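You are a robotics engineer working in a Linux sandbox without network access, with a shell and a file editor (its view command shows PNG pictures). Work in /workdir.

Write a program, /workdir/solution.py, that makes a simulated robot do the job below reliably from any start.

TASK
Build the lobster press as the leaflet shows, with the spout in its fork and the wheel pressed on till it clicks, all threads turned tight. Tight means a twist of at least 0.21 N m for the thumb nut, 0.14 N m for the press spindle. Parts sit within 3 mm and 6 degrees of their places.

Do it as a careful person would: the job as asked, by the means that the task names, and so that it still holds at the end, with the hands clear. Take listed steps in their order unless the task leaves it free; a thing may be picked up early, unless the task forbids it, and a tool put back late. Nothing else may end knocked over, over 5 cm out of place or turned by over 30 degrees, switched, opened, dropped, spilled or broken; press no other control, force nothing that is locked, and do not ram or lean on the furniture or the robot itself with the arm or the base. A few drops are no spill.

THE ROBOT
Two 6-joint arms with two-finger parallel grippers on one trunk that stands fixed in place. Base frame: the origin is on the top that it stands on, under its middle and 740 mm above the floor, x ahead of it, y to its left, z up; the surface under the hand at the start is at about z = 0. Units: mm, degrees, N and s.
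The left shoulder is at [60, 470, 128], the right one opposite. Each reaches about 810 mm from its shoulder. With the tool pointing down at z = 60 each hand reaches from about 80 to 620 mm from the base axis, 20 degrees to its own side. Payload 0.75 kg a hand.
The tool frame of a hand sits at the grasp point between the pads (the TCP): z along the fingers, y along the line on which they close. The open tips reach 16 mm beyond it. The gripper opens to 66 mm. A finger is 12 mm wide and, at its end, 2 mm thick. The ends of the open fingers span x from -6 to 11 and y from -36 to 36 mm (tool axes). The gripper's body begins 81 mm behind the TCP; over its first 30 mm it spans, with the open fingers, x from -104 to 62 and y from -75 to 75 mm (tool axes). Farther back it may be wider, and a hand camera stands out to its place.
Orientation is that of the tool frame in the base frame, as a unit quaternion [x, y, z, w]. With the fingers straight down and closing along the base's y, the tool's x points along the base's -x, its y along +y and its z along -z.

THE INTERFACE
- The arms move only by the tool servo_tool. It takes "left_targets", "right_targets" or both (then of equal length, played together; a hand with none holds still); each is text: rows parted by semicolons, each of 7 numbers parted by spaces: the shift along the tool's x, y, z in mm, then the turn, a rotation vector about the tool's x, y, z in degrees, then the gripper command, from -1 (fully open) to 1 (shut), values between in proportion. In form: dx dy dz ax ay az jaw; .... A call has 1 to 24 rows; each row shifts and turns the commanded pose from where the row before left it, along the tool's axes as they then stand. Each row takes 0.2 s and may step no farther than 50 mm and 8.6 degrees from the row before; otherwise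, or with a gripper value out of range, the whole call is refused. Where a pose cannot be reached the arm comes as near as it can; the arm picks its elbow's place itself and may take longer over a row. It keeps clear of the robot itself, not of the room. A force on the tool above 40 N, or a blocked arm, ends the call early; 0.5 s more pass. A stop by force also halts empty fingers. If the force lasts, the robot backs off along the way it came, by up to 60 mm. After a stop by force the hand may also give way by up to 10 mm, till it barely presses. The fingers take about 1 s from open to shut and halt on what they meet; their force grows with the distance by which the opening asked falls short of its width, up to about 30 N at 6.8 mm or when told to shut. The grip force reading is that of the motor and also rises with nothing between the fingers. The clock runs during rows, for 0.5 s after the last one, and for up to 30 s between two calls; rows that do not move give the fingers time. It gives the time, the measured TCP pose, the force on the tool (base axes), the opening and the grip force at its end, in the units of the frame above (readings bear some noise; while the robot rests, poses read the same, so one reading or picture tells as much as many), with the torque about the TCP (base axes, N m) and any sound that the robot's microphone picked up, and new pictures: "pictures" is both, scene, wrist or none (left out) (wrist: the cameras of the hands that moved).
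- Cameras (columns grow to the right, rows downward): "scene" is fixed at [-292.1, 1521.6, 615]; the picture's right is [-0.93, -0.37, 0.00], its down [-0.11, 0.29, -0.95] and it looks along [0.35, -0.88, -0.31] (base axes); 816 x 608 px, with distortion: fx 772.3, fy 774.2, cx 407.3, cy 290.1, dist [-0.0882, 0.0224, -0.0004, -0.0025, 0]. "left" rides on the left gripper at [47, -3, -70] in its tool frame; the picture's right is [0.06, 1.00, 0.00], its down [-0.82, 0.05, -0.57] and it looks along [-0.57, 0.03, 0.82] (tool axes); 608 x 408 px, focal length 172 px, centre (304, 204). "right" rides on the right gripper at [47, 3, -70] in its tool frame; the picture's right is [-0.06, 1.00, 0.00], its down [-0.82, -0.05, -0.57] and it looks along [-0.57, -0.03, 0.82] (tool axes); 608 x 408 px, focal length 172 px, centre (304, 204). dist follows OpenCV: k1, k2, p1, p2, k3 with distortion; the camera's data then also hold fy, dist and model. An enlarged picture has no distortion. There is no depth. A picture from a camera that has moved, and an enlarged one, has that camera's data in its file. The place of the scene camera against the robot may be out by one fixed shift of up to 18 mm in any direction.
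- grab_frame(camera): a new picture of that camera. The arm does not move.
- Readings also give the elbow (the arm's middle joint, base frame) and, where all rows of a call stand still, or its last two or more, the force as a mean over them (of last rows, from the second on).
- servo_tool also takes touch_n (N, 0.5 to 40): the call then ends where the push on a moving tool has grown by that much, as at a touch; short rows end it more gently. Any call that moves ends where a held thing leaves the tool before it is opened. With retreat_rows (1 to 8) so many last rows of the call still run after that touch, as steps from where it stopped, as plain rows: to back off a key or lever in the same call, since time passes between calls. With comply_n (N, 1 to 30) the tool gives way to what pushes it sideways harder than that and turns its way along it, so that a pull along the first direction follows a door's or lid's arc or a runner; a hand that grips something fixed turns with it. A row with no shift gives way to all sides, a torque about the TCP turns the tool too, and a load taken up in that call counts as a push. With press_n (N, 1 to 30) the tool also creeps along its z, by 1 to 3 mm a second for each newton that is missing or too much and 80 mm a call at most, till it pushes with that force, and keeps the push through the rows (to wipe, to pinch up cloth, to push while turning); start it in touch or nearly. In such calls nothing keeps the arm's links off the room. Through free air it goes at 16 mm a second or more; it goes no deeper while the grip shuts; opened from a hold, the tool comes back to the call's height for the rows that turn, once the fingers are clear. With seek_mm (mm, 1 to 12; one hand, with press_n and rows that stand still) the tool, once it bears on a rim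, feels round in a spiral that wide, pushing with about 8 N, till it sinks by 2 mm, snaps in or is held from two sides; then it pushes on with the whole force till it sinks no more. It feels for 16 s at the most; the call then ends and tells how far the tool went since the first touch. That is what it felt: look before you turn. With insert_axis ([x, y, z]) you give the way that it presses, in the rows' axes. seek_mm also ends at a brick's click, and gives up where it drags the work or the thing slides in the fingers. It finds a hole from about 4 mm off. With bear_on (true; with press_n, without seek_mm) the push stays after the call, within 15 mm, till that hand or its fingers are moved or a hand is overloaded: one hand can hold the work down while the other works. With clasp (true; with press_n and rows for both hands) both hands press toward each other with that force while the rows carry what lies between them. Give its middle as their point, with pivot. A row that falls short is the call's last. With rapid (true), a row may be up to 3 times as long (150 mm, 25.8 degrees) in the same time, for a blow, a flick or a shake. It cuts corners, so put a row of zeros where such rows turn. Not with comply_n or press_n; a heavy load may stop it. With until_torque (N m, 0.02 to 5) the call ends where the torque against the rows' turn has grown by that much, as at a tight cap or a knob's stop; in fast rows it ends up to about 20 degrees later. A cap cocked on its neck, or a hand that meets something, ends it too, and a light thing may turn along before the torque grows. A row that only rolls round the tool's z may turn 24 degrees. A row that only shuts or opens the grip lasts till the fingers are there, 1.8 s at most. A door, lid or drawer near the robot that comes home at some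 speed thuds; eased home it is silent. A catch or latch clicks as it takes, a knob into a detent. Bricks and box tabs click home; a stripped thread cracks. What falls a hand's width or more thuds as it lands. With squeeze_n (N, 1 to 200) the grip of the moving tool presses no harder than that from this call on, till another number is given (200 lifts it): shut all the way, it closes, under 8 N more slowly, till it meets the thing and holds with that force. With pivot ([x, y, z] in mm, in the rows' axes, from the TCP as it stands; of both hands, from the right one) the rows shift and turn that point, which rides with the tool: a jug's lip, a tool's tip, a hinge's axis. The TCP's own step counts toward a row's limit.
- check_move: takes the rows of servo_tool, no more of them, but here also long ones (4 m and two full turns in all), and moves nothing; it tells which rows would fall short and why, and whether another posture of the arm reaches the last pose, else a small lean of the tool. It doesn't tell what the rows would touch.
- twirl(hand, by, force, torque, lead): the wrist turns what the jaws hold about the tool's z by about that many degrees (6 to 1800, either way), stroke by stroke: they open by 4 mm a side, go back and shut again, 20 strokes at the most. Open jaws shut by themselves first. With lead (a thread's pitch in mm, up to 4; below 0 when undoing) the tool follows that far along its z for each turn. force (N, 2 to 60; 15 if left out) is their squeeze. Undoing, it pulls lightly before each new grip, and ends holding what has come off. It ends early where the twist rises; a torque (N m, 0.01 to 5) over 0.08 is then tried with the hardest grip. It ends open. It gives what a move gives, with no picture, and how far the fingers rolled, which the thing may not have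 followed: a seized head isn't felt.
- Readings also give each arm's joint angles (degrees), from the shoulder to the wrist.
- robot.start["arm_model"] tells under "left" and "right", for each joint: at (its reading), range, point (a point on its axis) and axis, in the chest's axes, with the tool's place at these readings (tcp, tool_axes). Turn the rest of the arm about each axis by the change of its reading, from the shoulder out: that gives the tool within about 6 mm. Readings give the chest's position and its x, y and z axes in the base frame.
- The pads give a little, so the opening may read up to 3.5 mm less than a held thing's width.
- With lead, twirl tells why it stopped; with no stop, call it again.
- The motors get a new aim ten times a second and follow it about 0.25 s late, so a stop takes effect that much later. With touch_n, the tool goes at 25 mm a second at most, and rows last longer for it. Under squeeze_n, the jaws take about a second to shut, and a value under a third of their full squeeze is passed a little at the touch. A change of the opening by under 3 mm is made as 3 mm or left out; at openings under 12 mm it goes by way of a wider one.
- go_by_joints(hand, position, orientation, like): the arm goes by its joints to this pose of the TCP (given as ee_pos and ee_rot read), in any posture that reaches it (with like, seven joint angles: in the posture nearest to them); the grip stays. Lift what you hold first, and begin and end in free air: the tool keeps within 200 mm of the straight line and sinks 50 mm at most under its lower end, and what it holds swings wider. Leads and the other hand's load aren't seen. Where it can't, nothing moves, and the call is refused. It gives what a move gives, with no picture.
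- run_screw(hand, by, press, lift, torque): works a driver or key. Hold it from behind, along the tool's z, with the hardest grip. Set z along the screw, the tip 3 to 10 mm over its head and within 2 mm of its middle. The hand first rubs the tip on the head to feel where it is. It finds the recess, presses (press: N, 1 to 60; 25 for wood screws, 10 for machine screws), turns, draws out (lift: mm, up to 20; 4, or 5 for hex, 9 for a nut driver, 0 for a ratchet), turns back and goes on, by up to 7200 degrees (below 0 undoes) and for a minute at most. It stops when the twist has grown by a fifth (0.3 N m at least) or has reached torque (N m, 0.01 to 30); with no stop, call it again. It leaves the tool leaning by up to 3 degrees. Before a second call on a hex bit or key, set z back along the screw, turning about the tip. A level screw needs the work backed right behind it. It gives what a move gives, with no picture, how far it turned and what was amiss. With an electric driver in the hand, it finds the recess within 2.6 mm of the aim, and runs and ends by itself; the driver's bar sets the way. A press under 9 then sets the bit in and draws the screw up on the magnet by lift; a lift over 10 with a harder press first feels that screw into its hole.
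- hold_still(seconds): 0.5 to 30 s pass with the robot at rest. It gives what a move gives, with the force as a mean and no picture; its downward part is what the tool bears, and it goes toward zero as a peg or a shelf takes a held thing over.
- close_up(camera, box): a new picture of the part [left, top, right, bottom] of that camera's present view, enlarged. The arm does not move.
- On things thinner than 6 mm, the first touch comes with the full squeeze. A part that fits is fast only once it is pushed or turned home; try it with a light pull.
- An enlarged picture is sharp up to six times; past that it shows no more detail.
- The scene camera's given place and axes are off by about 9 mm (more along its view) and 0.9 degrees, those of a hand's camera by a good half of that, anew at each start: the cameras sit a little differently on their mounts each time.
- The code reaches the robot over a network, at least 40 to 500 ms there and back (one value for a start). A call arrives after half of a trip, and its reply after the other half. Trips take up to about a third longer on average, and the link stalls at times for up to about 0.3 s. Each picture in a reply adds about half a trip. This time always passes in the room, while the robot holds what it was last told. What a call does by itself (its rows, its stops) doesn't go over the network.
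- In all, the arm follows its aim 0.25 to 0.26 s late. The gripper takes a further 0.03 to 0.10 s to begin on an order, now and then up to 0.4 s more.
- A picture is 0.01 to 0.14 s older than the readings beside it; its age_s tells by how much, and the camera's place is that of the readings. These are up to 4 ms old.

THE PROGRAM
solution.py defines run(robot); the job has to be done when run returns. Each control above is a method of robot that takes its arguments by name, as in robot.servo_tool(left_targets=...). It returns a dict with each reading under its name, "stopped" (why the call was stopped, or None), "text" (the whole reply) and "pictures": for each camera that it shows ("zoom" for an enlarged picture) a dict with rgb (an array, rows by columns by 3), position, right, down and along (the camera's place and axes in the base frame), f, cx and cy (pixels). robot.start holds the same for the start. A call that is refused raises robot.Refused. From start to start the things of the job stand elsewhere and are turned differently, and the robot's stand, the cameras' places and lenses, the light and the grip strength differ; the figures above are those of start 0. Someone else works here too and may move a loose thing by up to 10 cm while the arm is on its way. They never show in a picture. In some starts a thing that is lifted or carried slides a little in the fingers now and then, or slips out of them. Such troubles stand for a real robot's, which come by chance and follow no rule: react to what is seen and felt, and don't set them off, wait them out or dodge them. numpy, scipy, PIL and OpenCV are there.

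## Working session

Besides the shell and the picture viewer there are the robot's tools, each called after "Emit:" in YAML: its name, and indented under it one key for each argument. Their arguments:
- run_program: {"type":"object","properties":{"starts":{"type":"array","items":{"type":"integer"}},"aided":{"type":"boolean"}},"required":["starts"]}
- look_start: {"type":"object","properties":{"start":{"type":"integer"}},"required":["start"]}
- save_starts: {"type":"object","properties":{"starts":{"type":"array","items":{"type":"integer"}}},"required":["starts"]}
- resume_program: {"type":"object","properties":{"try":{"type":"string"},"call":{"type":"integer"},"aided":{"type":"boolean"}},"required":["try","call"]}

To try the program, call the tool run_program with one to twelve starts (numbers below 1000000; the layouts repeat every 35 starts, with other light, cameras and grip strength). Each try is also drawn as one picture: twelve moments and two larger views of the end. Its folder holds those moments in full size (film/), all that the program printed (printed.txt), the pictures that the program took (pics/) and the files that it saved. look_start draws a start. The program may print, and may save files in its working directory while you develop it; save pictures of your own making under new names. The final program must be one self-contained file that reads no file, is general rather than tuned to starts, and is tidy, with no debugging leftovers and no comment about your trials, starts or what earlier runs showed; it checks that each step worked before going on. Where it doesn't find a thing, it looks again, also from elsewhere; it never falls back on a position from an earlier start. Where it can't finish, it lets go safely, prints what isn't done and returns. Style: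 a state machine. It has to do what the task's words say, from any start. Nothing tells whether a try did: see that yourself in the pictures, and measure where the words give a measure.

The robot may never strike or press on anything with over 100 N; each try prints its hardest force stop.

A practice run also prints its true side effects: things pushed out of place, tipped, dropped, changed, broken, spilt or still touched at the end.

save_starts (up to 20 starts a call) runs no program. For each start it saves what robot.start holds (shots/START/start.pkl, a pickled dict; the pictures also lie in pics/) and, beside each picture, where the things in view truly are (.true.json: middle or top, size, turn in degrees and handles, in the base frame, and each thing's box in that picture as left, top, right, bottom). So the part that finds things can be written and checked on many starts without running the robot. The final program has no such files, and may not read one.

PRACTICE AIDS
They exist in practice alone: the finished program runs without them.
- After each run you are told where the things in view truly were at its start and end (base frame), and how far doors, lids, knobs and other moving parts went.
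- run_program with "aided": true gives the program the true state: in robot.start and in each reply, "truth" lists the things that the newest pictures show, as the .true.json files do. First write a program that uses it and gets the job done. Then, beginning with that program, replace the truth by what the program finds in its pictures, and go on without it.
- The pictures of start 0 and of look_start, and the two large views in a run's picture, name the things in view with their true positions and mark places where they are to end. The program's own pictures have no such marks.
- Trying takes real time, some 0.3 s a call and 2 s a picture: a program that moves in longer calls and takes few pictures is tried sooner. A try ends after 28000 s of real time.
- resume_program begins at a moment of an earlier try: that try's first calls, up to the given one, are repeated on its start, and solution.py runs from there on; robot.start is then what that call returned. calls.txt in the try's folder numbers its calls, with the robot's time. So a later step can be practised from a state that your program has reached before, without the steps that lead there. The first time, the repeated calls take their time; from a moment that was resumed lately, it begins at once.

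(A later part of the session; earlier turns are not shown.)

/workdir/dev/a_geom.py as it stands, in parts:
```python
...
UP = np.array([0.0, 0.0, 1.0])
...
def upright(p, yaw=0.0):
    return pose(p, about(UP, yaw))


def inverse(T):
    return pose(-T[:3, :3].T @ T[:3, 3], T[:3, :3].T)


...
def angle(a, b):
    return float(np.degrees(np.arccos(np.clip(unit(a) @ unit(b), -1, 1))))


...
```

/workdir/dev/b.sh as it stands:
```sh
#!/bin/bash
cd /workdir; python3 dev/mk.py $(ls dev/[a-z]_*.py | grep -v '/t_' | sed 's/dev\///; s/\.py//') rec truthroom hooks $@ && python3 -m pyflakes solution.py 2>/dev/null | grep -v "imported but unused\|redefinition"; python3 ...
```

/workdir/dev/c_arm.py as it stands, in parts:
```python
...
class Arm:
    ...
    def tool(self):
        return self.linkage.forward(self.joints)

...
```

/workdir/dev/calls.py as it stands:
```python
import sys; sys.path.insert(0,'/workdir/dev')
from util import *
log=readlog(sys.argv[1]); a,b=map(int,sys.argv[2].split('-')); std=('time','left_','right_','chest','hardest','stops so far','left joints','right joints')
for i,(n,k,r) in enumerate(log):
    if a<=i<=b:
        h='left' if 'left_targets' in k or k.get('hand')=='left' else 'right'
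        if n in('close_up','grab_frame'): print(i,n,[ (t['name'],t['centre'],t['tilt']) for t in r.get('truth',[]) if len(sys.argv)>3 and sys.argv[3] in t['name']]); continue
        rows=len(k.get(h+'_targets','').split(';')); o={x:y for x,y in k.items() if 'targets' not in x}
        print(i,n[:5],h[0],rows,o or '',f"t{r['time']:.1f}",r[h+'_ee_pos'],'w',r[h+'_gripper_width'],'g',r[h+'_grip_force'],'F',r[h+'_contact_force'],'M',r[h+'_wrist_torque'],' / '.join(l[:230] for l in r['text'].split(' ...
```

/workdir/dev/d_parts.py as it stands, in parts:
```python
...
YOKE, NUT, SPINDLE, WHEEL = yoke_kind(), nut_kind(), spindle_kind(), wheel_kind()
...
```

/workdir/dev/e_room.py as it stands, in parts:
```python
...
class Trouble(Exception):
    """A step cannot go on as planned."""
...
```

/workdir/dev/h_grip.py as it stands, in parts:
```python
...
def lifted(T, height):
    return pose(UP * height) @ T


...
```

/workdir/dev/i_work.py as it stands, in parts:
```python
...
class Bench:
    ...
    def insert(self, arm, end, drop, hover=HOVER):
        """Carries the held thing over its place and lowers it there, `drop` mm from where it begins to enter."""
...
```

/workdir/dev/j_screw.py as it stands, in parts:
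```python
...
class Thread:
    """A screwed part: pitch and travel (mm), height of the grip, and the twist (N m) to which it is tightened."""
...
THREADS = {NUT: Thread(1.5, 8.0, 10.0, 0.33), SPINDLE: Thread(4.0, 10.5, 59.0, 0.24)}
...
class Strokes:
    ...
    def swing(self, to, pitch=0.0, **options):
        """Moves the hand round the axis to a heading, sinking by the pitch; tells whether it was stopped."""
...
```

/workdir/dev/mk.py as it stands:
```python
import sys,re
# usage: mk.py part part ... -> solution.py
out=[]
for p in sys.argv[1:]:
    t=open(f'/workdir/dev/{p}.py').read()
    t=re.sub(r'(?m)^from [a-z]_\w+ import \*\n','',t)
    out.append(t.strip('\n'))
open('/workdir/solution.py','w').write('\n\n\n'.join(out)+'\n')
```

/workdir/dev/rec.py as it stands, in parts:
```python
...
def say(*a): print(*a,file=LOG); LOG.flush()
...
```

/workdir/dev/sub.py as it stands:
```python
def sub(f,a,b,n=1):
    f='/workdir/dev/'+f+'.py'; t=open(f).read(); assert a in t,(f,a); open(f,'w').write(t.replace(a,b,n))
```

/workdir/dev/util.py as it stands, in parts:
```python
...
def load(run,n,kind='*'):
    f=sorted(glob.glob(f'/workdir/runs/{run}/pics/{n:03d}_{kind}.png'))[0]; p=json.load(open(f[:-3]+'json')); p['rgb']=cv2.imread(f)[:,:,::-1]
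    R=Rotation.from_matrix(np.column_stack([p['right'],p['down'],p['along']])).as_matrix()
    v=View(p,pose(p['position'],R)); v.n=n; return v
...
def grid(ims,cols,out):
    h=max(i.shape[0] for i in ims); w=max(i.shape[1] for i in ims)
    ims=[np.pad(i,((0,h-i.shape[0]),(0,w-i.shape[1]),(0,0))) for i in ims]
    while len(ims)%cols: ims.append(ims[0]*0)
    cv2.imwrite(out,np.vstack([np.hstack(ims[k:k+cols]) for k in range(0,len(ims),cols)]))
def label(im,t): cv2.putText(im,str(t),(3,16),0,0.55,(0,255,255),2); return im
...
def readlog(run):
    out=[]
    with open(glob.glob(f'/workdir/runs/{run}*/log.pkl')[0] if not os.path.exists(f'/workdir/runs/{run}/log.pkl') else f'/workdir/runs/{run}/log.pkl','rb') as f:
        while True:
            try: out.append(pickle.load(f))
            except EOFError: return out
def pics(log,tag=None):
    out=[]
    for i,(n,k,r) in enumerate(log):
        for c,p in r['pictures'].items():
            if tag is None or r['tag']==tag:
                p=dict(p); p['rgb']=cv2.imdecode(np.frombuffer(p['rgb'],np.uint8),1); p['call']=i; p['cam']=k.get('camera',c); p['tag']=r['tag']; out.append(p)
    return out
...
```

View /workdir/runs/028_start19/film.png

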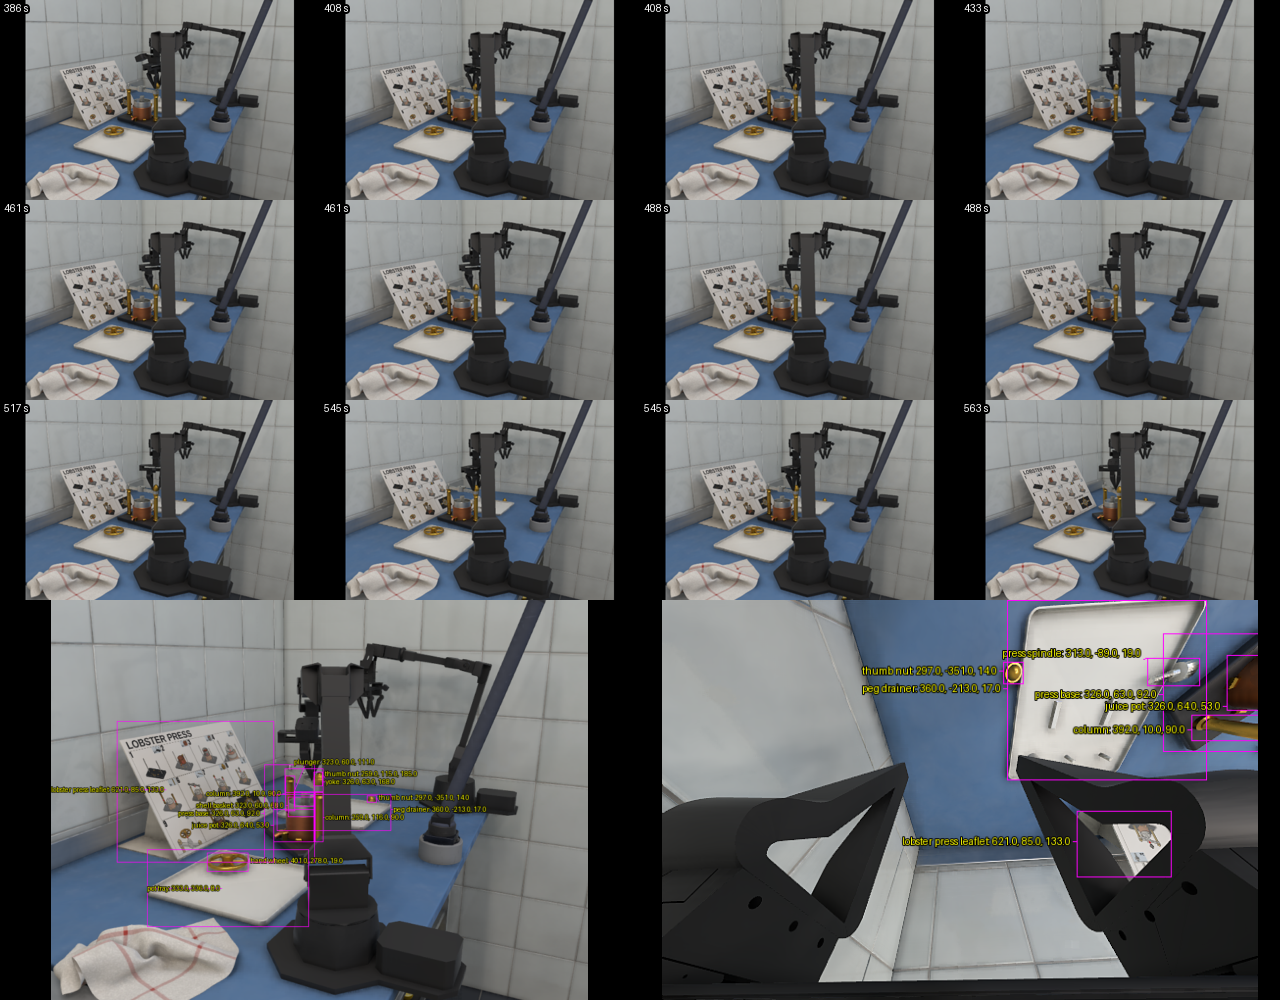

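```bash
cd /workdir
python3 - <<'P'
import sys; sys.path.insert(0,'/workdir/dev')
from sub import sub
sub('j_screw','''    """A screwed part: pitch and travel (mm), height of the grip, and the twist (N m) to which it is tightened."""

    def __init__(self, pitch, travel, height, twist):
        self.pitch, self.travel, self.height, self.twist = pitch, travel, height, twist
''','''    """A screwed part's pitch, travel and last height, where it is gripped (mm), and the twist it is given (N m)."""

    def __init__(self, pitch, travel, seat, grip, twist):
        self.pitch, self.travel, self.seat, self.grip, self.twist = pitch, travel, seat, grip, twist
''')
sub('j_screw','Thread(1.5, 8.0, 10.0, 0.33), SPINDLE: Thread(4.0, 10.5, 59.0, 0.24)','Thread(1.5, 8.0, 171.0, 12.0, 0.33), SPINDLE: Thread(4.0, 10.5, 131.5, 60.0, 0.24)')
sub('j_screw','.height * UP','.grip * UP')
sub('j_screw','''        return lifted(self.thing.T, -sink) @''','''        return lifted(self.thing.T, max(-sink, self.thread.seat - self.thing.T[2, 3])) @''')
sub('j_screw','''            self.thing.T = lifted(self.thing.T, -pitch * step / 360)
''','''            self.thing.T = lifted(self.thing.T, max(-pitch * step / 360, self.thread.seat - self.thing.T[2, 3]))
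''')
sub('j_screw','''        self.swing(self.first)
''','''        if self.swing(self.first, until_torque=0.2):
            raise Trouble(f"the open fingers met something beside the {self.thing.kind.name}")
''')
sub('j_screw','''thread, peak = self.thread, 0.0''','''thread, peak, snug = self.thread, 0.0, False''')
sub('j_screw','''            if peak > 0.12:
                self.swing(self.at + 3, thread.pitch)
            else:
                self.swing(self.last, thread.pitch, until_torque=0.13)
            peak = max(peak, self.twist)
''','''            if snug:
                self.swing(self.at + 3, thread.pitch)
            else:
                snug = self.swing(self.last, thread.pitch, until_torque=0.13) or self.twist > 0.12
            peak = max(peak, self.twist)
''')
sub('e11','t.T=upright((a.tool@a.load.T)[:3,3]); g=inverse(t.T)@a.tool;','th=THREADS[t.kind]; say("in hand z",(a.tool@a.load.T)[2,3]); t.T=upright((*(a.tool@a.load.T)[:2,3],th.seat+th.travel)); g=inverse(t.T)@a.tool;')
P
dev/b.sh x0 e11
```

```text
(no output)
```

Emit:
resume_program:
  try: "026_start19"
  call: 263
  aided: true

```text
start 19: the program ran to its end; ended at 904 s after 262 calls; force stops 0; side effects: none; picture: runs/029_start19/film.png
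truly, at the start (base frame, mm): press base middle [370.0, 83.0, 92.0], turned 169.0 degrees; juice pot middle [295.0, 391.0, 35.0], turned -90.0 degrees; shell basket middle [263.0, 274.0, 46.0], turned -90.0 degrees; plunger middle [421.0, 396.0, 25.0], turned -90.0 degrees; column middle [453.0, -125.0, 72.0], turned -90.0 degrees; column middle [453.0, -200.0, 72.0], turned -90.0 degrees; yoke middle [368.0, -200.0, 25.0], turned -90.0 degrees; thumb nut middle [282.0, -190.0, 18.0], turned 0.0 degrees; thumb nut middle [299.0, -339.0, 14.0], turned 74.0 degrees; press spindle middle [396.0, -65.0, 17.0], turned 74.0 degrees; hand wheel middle [401.0, 278.0, 19.0], turned -90.0 degrees; peg drainer middle [363.0, -200.0, 17.0], turned -90.0 degrees; pot tray middle [333.0, 336.0, 8.0], turned -90.0 degrees; lobster press leaflet middle [621.0, 85.0, 133.0], turned -91.0 degrees
truly, at the end (base frame, mm): press base middle [370.0, 83.0, 92.0], turned 169.0 degrees; juice pot middle [371.0, 84.0, 53.0], turned 170.0 degrees; shell basket middle [370.0, 80.0, 68.0], turned 64.0 degrees; plunger middle [370.0, 81.0, 111.0], turned 169.0 degrees; column middle [287.0, 99.0, 90.0], turned 34.0 degrees; column middle [454.0, 66.0, 90.0], turned 19.0 degrees; yoke middle [371.0, 83.0, 168.0], turned 169.0 degrees; thumb nut middle [287.0, 98.0, 185.0], turned -170.0 degrees; thumb nut middle [454.0, 67.0, 185.0], turned 82.0 degrees; press spindle middle [396.0, -65.0, 17.0], turned 75.0 degrees; hand wheel middle [401.0, 278.0, 19.0], turned -90.0 degrees; lobster press leaflet middle [621.0, 85.0, 133.0], turned -91.0 degrees; pot tray middle [333.0, 336.0, 8.0], turned -90.0 degrees; peg drainer middle [363.0, -200.0, 17.0], turned -90.0 degrees
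```

```bash
cd /workdir; cat runs/029_*/dev.txt | cut -c1-190
```

```text
restore /workdir/runs/026_start19/state_395.50.pkl 395.6
in hand z 176.4382289613593
first stroke 212.0
  twist 0.04673324628609473 [ 1.3 -3.7  3.9]
strokes left 252 584.0 lean 0.0
  #8 settle [0.4 0.2 -0.8 0.1 -0.2 -0.0] F [-2.19  3.29 -2.24]
    truth [([287.0, 98.0, 192.0], -7.0, 0), ([299.0, -339.0, 14.0], 74.0, 0)] 
    #15 at 584 turned 332 twist 0.02 w 26.0 F [ 3.1 -6.2 -0.1] M [ 0.23 -0.02  0.02] c [291.58  95.79 176.73]
    #21 at 584 turned 664 twist 0.02 w 26.5 F [ 0.   0.5 -0.8] M [-0.02 -0.07  0.02] c [291.48  95.88 175.35]
    #27 at 584 turned 996 twist 0.01 w 27.0 F [ 2.3 -5.6 -0.1] M [ 0.16 -0.04  0.01] c [291.45  96.07 173.97]
    #33 at 584 turned 1328 twist 0.02 w 27.0 F [ 3.8 -5.7  1.3] M [ 0.26 -0.04  0.02] c [291.38  96.07 172.58]
    #39 at 584 turned 1660 twist 0.02 w 26.4 F [ 0.6 -1.8 -1.4] M [-0.06 -0.04  0.02] c [291.3   96.13 171.2 ]
   # 45 STOP stopped in row 17 (left hand): the torque grew by the amount asked; the commanded pose is now the measured one
    #45 at 557 turned 1965 twist -0.18 w 26.0 F [-2.   0.8 -0.6] M [-0.06 -0.08 -0.18] c [291.4   96.27 171.  ]
    #46 at 560 turned 1968 twist 0.26 w 26.0 F [ 2.2 -3.3  5.2] M [0.28 0.05 0.26] c [291.34  96.08 171.  ]
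    #47 at 563 turned 1971 twist 0.27 w 26.0 F [-1.5  0.4  0.4] M [ 0.05 -0.17  0.27] c [291.33  96.05 171.  ]
    #48 at 566 turned 1974 twist 0.31 w 26.0 F [ 0.3  0.  -0.1] M [-0.08  0.12  0.31] c [291.4   96.21 171.  ]
    #49 at 569 turned 1977 twist 0.32 w 26.0 F [ 0.6 -2.9 -0.4] M [ 0.2  -0.08  0.32] c [291.44  96.3  171.  ]
    #50 at 572 turned 1980 twist 0.36 w 26.0 F [ 0.2 -2.7  1.7] M [-0.01  0.15  0.36] c [291.33  96.09 171.  ]
    truth [([287.0, 98.0, 185.0], -170.0, 0), ([299.0, -339.0, 14.0], 74.0, 0)] 
== CHECKPOINT nut2 call 55 t 555.2
nut right 9.8 lean -10 False
  #58 recheck nut True share 0.78/95 grade 0.70 true-est [-0.63  2.35  1.28] tilt 0 (est 0.0)
  #60 settle [-1.2 0.7 -0.1 0.0 0.2 -0.1] F [0.2 1.  1.1]
  #64 settle [0.0 0.3 -0.1 0.0 0.1 0.3] F [ 2.7  0.7 -1.8]
  #67 inspect w 27.0 F [-1.3 -0.1 -3.2] share 0.71/104 moved [0.2 -0.1 0.9 -0.2 0.1 -0.0] pinch [ 0.2  -0.09  0.92] true-est [-0.55  2.48  1.49] tilt 0 (est 0.5)
  #69 inspect w 27.0 F [-1.5 -5.  -2. ] share 0.70/104 moved [-0.1 -0.0 0.0 0.0 0.0 0.0] pinch [-0.07 -0.01  0.02] true-est [-4.21  0.82  1.41] tilt 1 (est 1.0)
  #70 settle [0.9 0.6 -0.7 -0.2 -0.0 0.2] F [0.5 1.6 0.2]
   # 71 STOP stopped in row 2 (right hand): the force on the tool changed by as much as was asked; the commanded pose now lies on the row's line, as far along as t
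   # 72 STOP stopped in row 1 (right hand): the force on the tool changed by as much as was asked; the commanded pose now lies on the row's line, as far along as t
  #72 lower left 2.8 [0.2 -0.1 2.8 -0.2 0.3 -0.1] F [ 0.8  0.4 -0.1] w 27.0
nut left 7.5 lean -20 True
  #78 recheck nut True share 0.39/97 grade 0.47 true-est [-4.28  0.66  0.53] tilt 0 (est 0.0)
  #80 recheck nut True share 0.59/97 grade 0.82 true-est [-3.68  1.37  1.71] tilt 0 (est 0.0)
  #82 settle [-0.3 -0.6 -1.0 -0.1 0.0 -0.2] F [ 2.1 -5.7 -0.7]
  #84 settle [0.4 0.4 -0.3 0.2 0.1 0.3] F [-0.6  4.8 -0.8]
  #87 inspect w 27.0 F [ 0.5 -0.7 -3. ] share 0.72/104 moved [-0.7 0.2 1.6 0.0 -0.0 0.0] pinch [-0.73  0.22  1.56] true-est [-4.76  1.13  2.88] tilt 0 (est 0.3)
  #89 inspect w 27.0 F [ 7.7 -5.7  2.4] share 0.79/103 moved [0.2 -0.1 -0.0 0.2 0.6 0.1] pinch [ 0.06 -0.02 -0.07] true-est [-3.97  3.82  1.34] tilt 1 (est 1.1)
  #90 settle [-2.3 0.2 1.0 0.0 0.1 0.2] F [-5.6  4.5 -4.3]
  #91 sight share 0.74/319 [-0.8 -3.6 -1.4 0.7 -0.2 0.5]
  #98 settle [-0.3 -0.6 1.6 -0.0 0.0 -0.1] F [ 4.8 -4.   1. ]
  #100 lower left 5.9 [0.5 -0.9 5.9 -1.1 -0.8 -0.0] F [-3.4  3.2  3.9] w 27.0
   # 101 STOP stopped in row 3 (left hand): it sank and bears again, or is held from two sides; the commanded pose is now the measured one
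sought [ 0.81 -0.69 -1.8 ]
== CHECKPOINT on2 call 101 t 628.8
in hand z 177.20319253273553
first stroke 40.0
  twist 0.06030327781158314 [-6.   4.3  0.4]
strokes left 340 468.0 lean 21.999999999999996
  #107 settle [-0.4 0.7 1.3 0.3 -0.2 -0.3] F [ 5.19 -5.1   2.61]
    truth [([287.0, 98.0, 185.0], -170.0, 0), ([454.0, 67.0, 192.0], 60.0, 0)] 
    #113 at 468 turned 128 twist 0.10 w 26.2 F [-5.6  3.6 -0.7] M [0.   0.1  0.06] c [458.72  63.95 178.3 ]
    #117 at 468 turned 256 twist -0.03 w 27.0 F [-5.1  2.4  0.8] M [-0.11 -0.16  0.05] c [458.8   63.96 177.77]
    #121 at 468 turned 384 twist -0.03 w 26.0 F [-8.   5.2 -1. ] M [ 0.07 -0.27  0.07] c [458.99  63.56 177.23]
    #125 at 468 turned 512 twist 0.01 w 27.0 F [-6.2  3.7  0.1] M [ 0.03 -0.24  0.1 ] c [458.87  63.39 176.7 ]
    #129 at 468 turned 640 twist 0.01 w 26.2 F [-6.4  4.5 -1.6] M [ 0.03 -0.15  0.06] c [458.76  63.65 176.17]
    #133 at 468 turned 768 twist -0.02 w 27.0 F [-4.2  3.6  0.4] M [ 0.   -0.27  0.08] c [458.81  63.62 175.63]
    #137 at 468 turned 896 twist 0.03 w 26.2 F [-5.2  3.7 -0.6] M [ 0.03 -0.2   0.1 ] c [458.74  63.58 175.1 ]
    #141 at 468 turned 1024 twist -0.02 w 27.0 F [-4.1  2.2 -1.4] M [-0.12 -0.22  0.08] c [458.81  63.57 174.57]
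    #145 at 468 turned 1152 twist -0.04 w 26.2 F [-6.7  5.   0.2] M [-0.04 -0.27  0.07] c [458.85  63.52 174.03]
    #149 at 468 turned 1280 twist -0.00 w 27.0 F [-3.7  2.4 -0.8] M [-0.02 -0.13  0.05] c [458.6   63.78 173.5 ]
    #153 at 468 turned 1408 twist -0.05 w 26.2 F [-4.3  2.3 -0.3] M [ 0.02 -0.21  0.03] c [458.8   63.48 172.97]
    #157 at 468 turned 1536 twist 0.02 w 26.9 F [-6.1  4.9  0. ] M [-0.05 -0.23  0.11] c [458.76  63.58 172.43]
    #161 at 468 turned 1664 twist -0.02 w 26.9 F [-6.3  4.2 -0.5] M [-0.02 -0.29  0.09] c [458.8   63.86 171.9 ]
    #165 at 468 turned 1792 twist -0.04 w 26.2 F [-8.4  6.7  0.4] M [-0.02 -0.25  0.06] c [458.92  63.47 171.37]
    #169 at 468 turned 1920 twist 0.04 w 27.0 F [-6.2  4.6 -0.8] M [ 0.09 -0.16  0.09] c [458.82  63.65 171.  ]
   # 173 STOP stopped in row 2 (left hand): the torque grew by the amount asked; the commanded pose is now the measured one
    #173 at 343 turned 1923 twist -0.26 w 26.4 F [-2.5  4.4  0.7] M [-0.21 -0.06 -0.35] c [458.8   63.69 171.  ]
    #174 at 346 turned 1926 twist -0.00 w 26.2 F [ 6.  -7.9  4.4] M [0.38 0.22 0.17] c [458.7   64.01 171.  ]
    #175 at 349 turned 1929 twist -0.06 w 26.2 F [  9.9 -10.1   3.8] M [0.4  0.21 0.12] c [458.71  63.98 171.  ]
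    #176 at 352 turned 1932 twist -0.02 w 26.2 F [ 8.4 -8.9  3.4] M [0.36 0.07 0.13] c [458.72  63.92 171.  ]
    #177 at 355 turned 1935 twist 0.09 w 26.2 F [ 7.6 -9.6  3.7] M [0.07 0.18 0.13] c [458.72  63.93 171.  ]
    #178 at 358 turned 1938 twist -0.06 w 26.2 F [  8.8 -10.1   4.2] M [0.44 0.2  0.13] c [458.7   64.25 171.  ]
    #179 at 361 turned 1941 twist 0.04 w 26.2 F [  9.1 -11.1   2.5] M [0.24 0.24 0.14] c [458.7   64.12 171.  ]
    #180 at 364 turned 1944 twist 0.09 w 26.2 F [ 7.1 -9.6  2.3] M [0.15 0.01 0.15] c [458.7   63.99 171.  ]
    #181 at 367 turned 1947 twist 0.05 w 26.2 F [ 7.6 -9.1  2.3] M [0.37 0.18 0.2 ] c [458.69  63.89 171.  ]
    #182 at 370 turned 1950 twist 0.11 w 26.2 F [ 7.5 -9.3  3.1] M [0.38 0.02 0.26] c [458.66  63.68 171.  ]
    #183 at 373 turned 1953 twist 0.18 w 26.2 F [ 6.6 -8.4  3. ] M [0.29 0.02 0.3 ] c [458.71  63.99 171.  ]
    #184 at 376 turned 1956 twist 0.14 w 26.2 F [ 6.6 -7.1  2.3] M [0.18 0.02 0.21] c [458.68  63.85 171.  ]
    #185 at 379 turned 1959 twist 0.02 w 26.2 F [ 5.5 -7.7  2.1] M [0.13 0.06 0.06] c [458.63  63.68 171.  ]
    #186 at 382 turned 1962 twist -0.02 w 26.2 F [ 6.6 -7.2  2.5] M [0.18 0.14 0.03] c [458.72  63.93 171.  ]
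    #187 at 385 turned 1965 twist 0.11 w 26.2 F [ 7.2 -6.7  1.9] M [-0.1  -0.05  0.08] c [458.65  63.76 171.  ]
    #188 at 388 turned 1968 twist 0.10 w 26.2 F [ 6.9 -6.4 -0.2] M [-0.14 -0.05  0.06] c [458.59  63.63 171.  ]
    #189 at 391 turned 1971 twist 0.05 w 26.2 F [ 5.  -5.2  1.3] M [-0.02 -0.11  0.06] c [458.6   63.65 171.  ]
    #190 at 394 turned 1974 twist -0.01 w 26.2 F [ 7.  -6.6  1.9] M [0.23 0.13 0.04] c [458.57  63.61 171.  ]
    #191 at 397 turned 1977 twist 0.01 w 26.2 F [ 7.5 -6.8  2.1] M [0.18 0.14 0.04] c [458.57  63.61 171.  ]
    #192 at 400 turned 1980 twist 0.02 w 26.2 F [ 4.4 -5.   0.7] M [0.04 0.05 0.02] c [458.56  63.6  171.  ]
    #193 at 403 turned 1983 twist 0.04 w 26.2 F [ 4.7 -6.1 -0.1] M [0.15 0.02 0.08] c [458.57  63.61 171.  ]
    #194 at 406 turned 1986 twist 0.12 w 26.2 F [ 6.4 -6.5  0.1] M [0.28 0.16 0.16] c [458.55  63.59 171.  ]
    #195 at 409 turned 1989 twist 0.14 w 26.2 F [ 1.2 -2.2 -0.7] M [ 0.03 -0.09  0.17] c [458.52  63.56 171.  ]
    #196 at 412 turned 1992 twist 0.09 w 26.2 F [ 1.  -1.2  7.6] M [0.42 0.16 0.15] c [458.54  63.57 171.  ]
    #197 at 415 turned 1995 twist 0.08 w 26.2 F [-1.8  0.6  0.3] M [-0.04  0.07  0.05] c [458.46  63.51 171.  ]
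    #198 at 418 turned 1998 twist -0.02 w 26.2 F [-2.1  2.   0. ] M [-0.14 -0.29  0.05] c [458.47  63.52 171.  ]
    #199 at 421 turned 2001 twist 0.07 w 26.2 F [-3.   1.9 -0.2] M [-0.22 -0.07  0.05] c [458.41  63.48 171.  ]
    #200 at 424 turned 2004 twist -0.06 w 26.2 F [-4.4  2.1  0.8] M [-0.21 -0.25 -0.01] c [458.44  63.5  171.  ]
    #201 at 427 turned 2007 twist 0.08 w 26.2 F [ 0.6 -0.8  0.1] M [0.05 0.07 0.06] c [458.45  63.5  171.  ]
    #202 at 430 turned 2010 twist 0.10 w 26.2 F [-1.6 -1.   0.7] M [0.02 0.06 0.08] c [458.4   63.48 171.  ]
    #203 at 433 turned 2013 twist 0.10 w 26.2 F [-3.4  3.  -0.4] M [-0.26 -0.04  0.08] c [458.59  63.55 171.  ]
    #204 at 436 turned 2016 twist 0.09 w 26.2 F [-4.   3.6  0.5] M [-0.23 -0.12  0.11] c [458.51  63.53 171.  ]
    #205 at 439 turned 2019 twist 0.09 w 26.2 F [-5.6  2.4 -0.3] M [-0.2  -0.12  0.12] c [458.34  63.48 171.  ]
    #206 at 442 turned 2022 twist 0.04 w 26.2 F [-4.3  3.4  0.3] M [-0.1  -0.25  0.13] c [458.33  63.48 171.  ]
    #207 at 445 turned 2025 twist 0.11 w 26.2 F [-1.1  0.8  0. ] M [0.15 0.01 0.11] c [458.05  63.44 171.  ]
    #208 at 448 turned 2028 twist 0.06 w 26.2 F [-3.6  1.6  0.9] M [-0.13 -0.15  0.12] c [458.23  63.46 171.  ]
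    #209 at 451 turned 2031 twist 0.01 w 26.2 F [-4.   1.7 -0.1] M [ 0.03 -0.12  0.06] c [458.22  63.46 171.  ]
    #210 at 454 turned 2034 twist 0.06 w 26.2 F [-4.6  2.1 -0.1] M [-0.21 -0.01  0.07] c [458.3   63.46 171.  ]
    #211 at 457 turned 2037 twist 0.07 w 26.2 F [-4.1  2.   1. ] M [-0.21 -0.04  0.09] c [458.38  63.45 171.  ]
    #212 at 460 turned 2040 twist -0.07 w 26.2 F [-4.7  3.   0.6] M [-0.24 -0.2   0.03] c [458.3   63.46 171.  ]
    #213 at 463 turned 2043 twist 0.06 w 26.2 F [-4.3  2.7 -0.7] M [-0.19 -0.08  0.11] c [458.37  63.45 171.  ]
    #217 at 343 turned 2046 twist -0.01 w 27.0 F [ 3.2 -4.9  2.8] M [0.24 0.03 0.09] c [458.29  63.72 171.  ]
    #218 at 346 turned 2049 twist -0.00 w 27.0 F [ 4.9 -6.7  2.7] M [0.15 0.15 0.07] c [458.25  63.86 171.  ]
    #219 at 349 turned 2052 twist 0.00 w 27.0 F [ 4.  -6.1  2.6] M [0.15 0.08 0.07] c [458.25  63.86 171.  ]
    #220 at 352 turned 2055 twist -0.00 w 27.0 F [ 5.6 -6.8  3.5] M [0.24 0.13 0.1 ] c [458.23  64.01 171.  ]
    #221 at 355 turned 2058 twist -0.03 w 27.0 F [ 5.6 -8.2  3.3] M [0.26 0.12 0.08] c [458.24  63.91 171.  ]
    #222 at 358 turned 2061 twist 0.01 w 27.0 F [ 5.6 -7.2  1.5] M [0.13 0.02 0.06] c [458.24  63.91 171.  ]
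    #223 at 361 turned 2064 twist -0.04 w 27.0 F [ 5.9 -7.1  1.9] M [0.22 0.   0.05] c [458.24  64.11 171.  ]
    #224 at 364 turned 2067 twist -0.03 w 27.0 F [ 6.1 -6.5  2. ] M [0.21 0.14 0.05] c [458.24  64.08 171.  ]
    #225 at 367 turned 2070 twist 0.04 w 27.0 F [ 3.1 -5.2  0.4] M [ 0.12 -0.03  0.09] c [458.22  63.87 171.  ]
    #226 at 370 turned 2073 twist -0.01 w 27.0 F [ 5.2 -6.1  2.6] M [0.18 0.16 0.05] c [458.24  64.03 171.  ]
    #227 at 373 turned 2076 twist -0.01 w 27.0 F [ 5.3 -7.4  0.9] M [0.22 0.06 0.07] c [458.23  63.96 171.  ]
    #228 at 376 turned 2079 twist -0.01 w 27.0 F [ 5.9 -6.   1.5] M [0.21 0.   0.07] c [458.22  63.94 171.  ]
    #229 at 379 turned 2082 twist -0.02 w 27.0 F [ 5.4 -5.5  1.4] M [ 0.23 -0.02  0.07] c [458.26  64.06 171.  ]
    #230 at 382 turned 2085 twist -0.05 w 27.0 F [ 5.  -6.3  0.7] M [ 0.25 -0.02  0.05] c [458.24  63.99 171.  ]
    #231 at 385 turned 2088 twist -0.05 w 27.0 F [ 5.5 -5.9  0.9] M [0.26 0.07 0.03] c [458.29  64.11 171.  ]
    #232 at 388 turned 2091 twist -0.05 w 27.0 F [ 5.5 -6.8  1.3] M [ 0.21 -0.05  0.03] c [458.25  64.02 171.  ]
    #233 at 391 turned 2094 twist -0.04 w 27.0 F [ 5.7 -5.8  0.5] M [ 0.21 -0.01  0.04] c [458.37  64.23 171.  ]
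    #234 at 394 turned 2097 twist 0.01 w 27.0 F [ 5.5 -5.7  1.4] M [0.14 0.12 0.03] c [458.3   64.13 171.  ]
    #235 at 397 turned 2100 twist -0.07 w 27.0 F [ 5.1 -6.2  0.4] M [ 0.23 -0.06  0.02] c [458.27  64.09 171.  ]
    #236 at 400 turned 2103 twist 0.01 w 27.0 F [ 5.5 -4.9  0. ] M [0.08 0.01 0.03] c [458.24  64.05 171.  ]
    #237 at 403 turned 2106 twist 0.02 w 27.0 F [ 5.1 -5.1 -2.5] M [0.04 0.01 0.03] c [458.16  63.97 171.  ]
    #238 at 406 turned 2109 twist 0.04 w 27.0 F [ 6.7 -6.2 -5.2] M [0.04 0.02 0.05] c [458.27  64.07 171.  ]
    #239 at 409 turned 2112 twist -0.01 w 27.0 F [ 6.5 -7.3 -7. ] M [ 0.09 -0.02  0.02] c [458.16  63.97 171.  ]
    #240 at 412 turned 2115 twist -0.09 w 27.0 F [ 2.9 -4.2 -0.5] M [ 0.3  -0.04  0.  ] c [458.14  63.96 171.  ]
    #241 at 415 turned 2118 twist 0.04 w 27.0 F [-1.2  1.6 -2.6] M [ 0.06 -0.03  0.06] c [458.26  64.05 171.  ]
    #242 at 418 turned 2121 twist 0.05 w 27.0 F [-2.6  3.1 -4.3] M [-0.14 -0.1   0.05] c [458.15  63.98 171.  ]
    #243 at 421 turned 2124 twist 0.03 w 27.0 F [-2.7  2.3 -2.7] M [ 0.09 -0.03  0.06] c [458.03  63.91 171.  ]
    #244 at 424 turned 2127 twist 0.07 w 27.0 F [-2.4  1.2 -2.8] M [ 0.03 -0.02  0.08] c [458.02  63.9  171.  ]
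    #245 at 427 turned 2130 twist 0.08 w 27.0 F [-3.1  1.5 -3. ] M [-0.08 -0.22  0.15] c [458.2   63.98 171.  ]
    #246 at 430 turned 2133 twist 0.10 w 27.0 F [-3.5  3.8 -2.9] M [-0.01 -0.16  0.16] c [457.99  63.9  171.  ]
    #247 at 433 turned 2136 twist 0.02 w 26.9 F [-4.1  3.5 -2.6] M [-0.06 -0.16  0.07] c [458.27  63.99 171.  ]
    #248 at 436 turned 2139 twist 0.02 w 26.5 F [-5.9  4.6 -2.3] M [-0.02 -0.11  0.06] c [458.19  63.97 171.  ]
    #249 at 439 turned 2142 twist 0.02 w 26.2 F [-4.7  4.  -1.3] M [ 0.07 -0.11  0.07] c [458.34  64.   171.  ]
    #250 at 442 turned 2145 twist 0.10 w 26.2 F [-7.6  5.3 -2.8] M [ 0.   -0.18  0.17] c [458.47  64.02 171.  ]
    #251 at 445 turned 2148 twist 0.16 w 26.0 F [-5.1  3.4 -3.2] M [ 0.01 -0.18  0.23] c [458.32  64.   171.  ]
    #252 at 448 turned 2151 twist 0.24 w 26.0 F [-7.3  4.7 -4.2] M [-0.07 -0.03  0.25] c [458.44  64.01 171.  ]
    #253 at 451 turned 2154 twist 0.29 w 26.0 F [-6.3  4.1 -3.3] M [-0.03  0.    0.29] c [458.32  64.01 171.  ]
    #254 at 454 turned 2157 twist 0.33 w 26.0 F [-6.2  4.3 -3. ] M [-0.05 -0.15  0.39] c [458.39  64.01 171.  ]
    #255 at 457 turned 2160 twist 0.26 w 26.0 F [-6.6  5.1 -3. ] M [ 0.03 -0.3   0.38] c [458.69  63.98 171.  ]
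    #256 at 460 turned 2163 twist 0.31 w 26.0 F [-7.7  5.1 -3.2] M [-0.04 -0.33  0.44] c [458.63  63.99 171.  ]
    #257 at 463 turned 2166 twist 0.42 w 26.2 F [-9.1  6.1 -3.7] M [-0.01 -0.2   0.5 ] c [458.61  64.   171.  ]
    truth [([287.0, 98.0, 185.0], -170.0, 0), ([454.0, 67.0, 185.0], 82.0, 0)] 
== CHECKPOINT spindle call 262 t 903.5
```

```bash
cd /workdir; python3 dev/calls.py 029_start19 162-176 | cut -c1-150;  python3 dev/calls.py 029_start19 183-186 | cut -c1-150; python3 dev/calls.py 029_start19 213-218 | cut -c1-150; python3 dev/calls.py 029_start19 255-258 | cut -c1-150;  python3 - <<'P'
import sys; sys.path.insert(0,'/workdir/dev')
from util import *
log=readlog('029_start19')
for i in (157,161,165,169,171,172,173,174,175,183,185,215,216,217,218,257):
    r=log[i][2]; R=Rotation.from_quat(r['left_ee_rot']).as_matrix(); print(i,r['left_joint angles'],'y tilt',np.degrees(np.arcsin(R[2,1])).round(1),'lean',angle(R[:,2],-UP).__round__(1),'M tool',(R.T@r['left_wrist_torque']))
P=[p for p in pics(log) if p['call'] in (55,91,109,262)]
grid([label(p['rgb'][:,:,::-1].copy(),p['call']) for p in P],2,'v/a.png')
P
```

```text
162 servo l 1  t794.8 [457.2, 74.3, 190.2] w 39.8 g 0.1 F [-6.8, 4.0, -2.4] M [-0.02, -0.11, 0.04] 
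163 servo l 18 {'until_torque': 0.2} t799.1 [453.7, 71.5, 190.0] w 39.8 g 0.0 F [-4.7, 6.7, -2.2] M [-0.1, -0.08, -0.05] 
164 servo l 1  t800.1 [454.0, 70.7, 189.9] w 26.4 g 33.0 F [-3.4, 5.6, 0.1] M [-0.19, -0.07, -0.07] 
165 servo l 17 {'until_torque': 0.13} t805.3 [458.2, 74.4, 190.9] w 26.2 g 33.1 F [-8.4, 6.7, 0.4] M [-0.02, -0.25, 0.06] 
166 servo l 1  t806.3 [459.4, 73.7, 190.8] w 40.1 g 0.0 F [-5.2, 3.9, -2.1] M [-0.07, 0.0, 0.03] 
167 servo l 18 {'until_torque': 0.2} t810.5 [455.3, 71.3, 188.6] w 40.1 g 0.1 F [-4.3, 4.6, -3.2] M [-0.07, -0.04, -0.05] 
168 servo l 1  t811.7 [455.1, 71.2, 188.6] w 27.0 g 33.2 F [-5.0, 8.0, 0.4] M [-0.16, -0.07, -0.07] 
169 servo l 17 {'until_torque': 0.13} t815.7 [457.8, 73.4, 189.5] w 27.0 g 32.8 F [-6.2, 4.6, -0.8] M [0.09, -0.16, 0.09] 
170 servo l 1  t816.8 [457.9, 74.3, 189.5] w 40.1 g 0.1 F [-5.8, 3.7, -2.8] M [-0.13, -0.04, 0.05] 
171 servo l 17 {'until_torque': 0.2} t821.2 [454.2, 70.6, 188.4] w 40.1 g 0.0 F [-4.1, 5.9, -2.6] M [-0.07, 0.0, -0.03] 
172 servo l 1  t822.4 [456.5, 71.9, 185.9] w 26.4 g 33.3 F [3.7, -3.0, 3.3] M [0.04, 0.11, 0.04] 
173 servo l 18 {'until_torque': 0.13} t823.4 [456.2, 71.7, 186.4] w 26.4 g 33.0 F [-2.5, 4.4, 0.7] M [-0.21, -0.06, -0.35] stopped in row 2 (left hand
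174 servo l 1  t824.2 [455.9, 72.2, 186.0] w 26.2 g 33.4 F [6.0, -7.9, 4.4] M [0.38, 0.22, 0.17] 
175 servo l 1  t825.0 [455.9, 72.4, 185.9] w 26.2 g 32.4 F [9.9, -10.1, 3.8] M [0.4, 0.21, 0.12] 
176 servo l 1  t825.8 [455.9, 72.6, 185.8] w 26.2 g 32.7 F [8.4, -8.9, 3.4] M [0.36, 0.07, 0.13] 
183 servo l 1  t831.7 [455.7, 73.0, 185.6] w 26.2 g 33.6 F [6.6, -8.4, 3.0] M [0.29, 0.02, 0.3] 
184 servo l 1  t832.5 [455.6, 73.1, 185.7] w 26.2 g 32.8 F [6.6, -7.1, 2.3] M [0.18, 0.02, 0.21] 
185 servo l 1  t833.3 [455.6, 73.2, 185.6] w 26.2 g 32.6 F [5.5, -7.7, 2.1] M [0.13, 0.06, 0.06] 
186 servo l 1  t834.1 [455.5, 73.3, 185.5] w 26.2 g 33.2 F [6.6, -7.2, 2.5] M [0.18, 0.14, 0.03] 
213 servo l 1  t856.7 [457.1, 73.5, 188.3] w 26.2 g 33.1 F [-4.3, 2.7, -0.7] M [-0.19, -0.08, 0.11] 
214 servo l 1  t857.7 [458.4, 75.6, 188.9] w 40.1 g 0.1 F [-6.2, 3.4, -2.3] M [-0.04, -0.1, 0.08] 
215 servo l 17 {'until_torque': 0.2} t862.1 [454.9, 70.6, 187.8] w 40.1 g 0.0 F [-4.9, 5.9, -2.1] M [-0.05, -0.05, -0.05] 
216 servo l 1  t863.1 [454.9, 71.0, 187.6] w 27.0 g 32.7 F [-4.7, 6.5, -0.2] M [-0.15, -0.06, -0.1] 
217 servo l 1  t863.9 [454.5, 71.4, 186.9] w 27.0 g 32.8 F [3.2, -4.9, 2.8] M [0.24, 0.03, 0.09] 
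218 servo l 1  t864.7 [454.5, 71.7, 186.7] w 27.0 g 32.9 F [4.9, -6.7, 2.7] M [0.15, 0.15, 0.07] 
255 servo l 1  t895.5 [457.1, 75.2, 188.1] w 26.0 g 33.2 F [-6.6, 5.1, -3.0] M [0.03, -0.3, 0.38] 
256 servo l 1  t896.3 [457.4, 75.4, 188.5] w 26.0 g 32.9 F [-7.7, 5.1, -3.2] M [-0.04, -0.33, 0.44] 
257 servo l 1  t897.1 [457.6, 75.4, 188.6] w 26.2 g 33.6 F [-9.1, 6.1, -3.7] M [-0.01, -0.2, 0.5] 
258 servo l 1  t898.5 [457.6, 75.6, 188.5] w 40.0 g 0.0 F [0.3, -0.6, 0.3] M [0.09, 0.03, -0.02] 
157 [37.5, 43.0, 0.0, 33.5, 21.3, 97.8, -63.9] y tilt -3.4 lean 21.7 M tool [-0.26  0.01 -0.02]
161 [37.6, 42.8, 0.0, 33.9, 21.0, 97.5, -63.8] y tilt -3.3 lean 21.5 M tool [-0.3   0.05  0.02]
165 [37.4, 43.1, 0.0, 33.4, 21.4, 97.9, -64.0] y tilt -3.4 lean 21.8 M tool [-0.25  0.05  0.03]
169 [37.6, 42.4, 0.0, 35.0, 21.1, 96.6, -63.7] y tilt -3.1 lean 21.6 M tool [-0.16  0.12 -0.04]
171 [52.5, 45.1, 0.0, 29.9, -20.6, 100.5, 71.6] y tilt 1.2 lean 20.7 M tool [0.07 0.03 0.01]
172 [52.3, 44.9, 0.0, 30.8, -20.8, 99.7, 71.9] y tilt 1.2 lean 20.8 M tool [-0.09  0.08 -0.01]
173 [52.2, 43.5, 0.0, 33.3, -20.5, 97.8, 70.3] y tilt 1.1 lean 20.8 M tool [0.33 0.02 0.25]
174 [52.2, 41.7, 0.0, 36.7, -20.2, 95.4, 69.1] y tilt 0.9 lean 20.9 M tool [-0.46  0.08 -0.  ]
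175 [52.0, 39.9, 0.0, 40.0, -19.5, 92.7, 66.3] y tilt 0.7 lean 20.8 M tool [-0.46  0.09  0.05]
183 [49.9, 31.8, 0.0, 54.1, -13.8, 79.4, 44.8] y tilt -0.3 lean 20.2 M tool [-0.37  0.05 -0.18]
185 [49.1, 30.5, 0.0, 56.3, -11.6, 76.9, 37.2] y tilt -0.5 lean 20.0 M tool [-0.13  0.09 -0.02]
215 [52.5, 45.6, 0.0, 29.1, -20.8, 101.0, 73.4] y tilt 0.7 lean 20.7 M tool [ 0.08 -0.02  0.02]
216 [52.5, 45.9, 0.0, 28.6, -20.9, 101.3, 73.7] y tilt 0.8 lean 20.8 M tool [0.19 0.01 0.04]
217 [52.3, 43.0, 0.0, 34.1, -20.2, 97.5, 70.5] y tilt 0.9 lean 20.6 M tool [-0.25 -0.06 -0.  ]
218 [52.2, 41.3, 0.0, 37.2, -19.7, 95.1, 68.1] y tilt 0.9 lean 20.5 M tool [-0.2   0.09  0.  ]
257 [37.8, 39.0, 0.0, 41.3, 19.9, 91.9, -56.9] y tilt -3.8 lean 21.3 M tool [-0.36 -0.02 -0.4 ]
```

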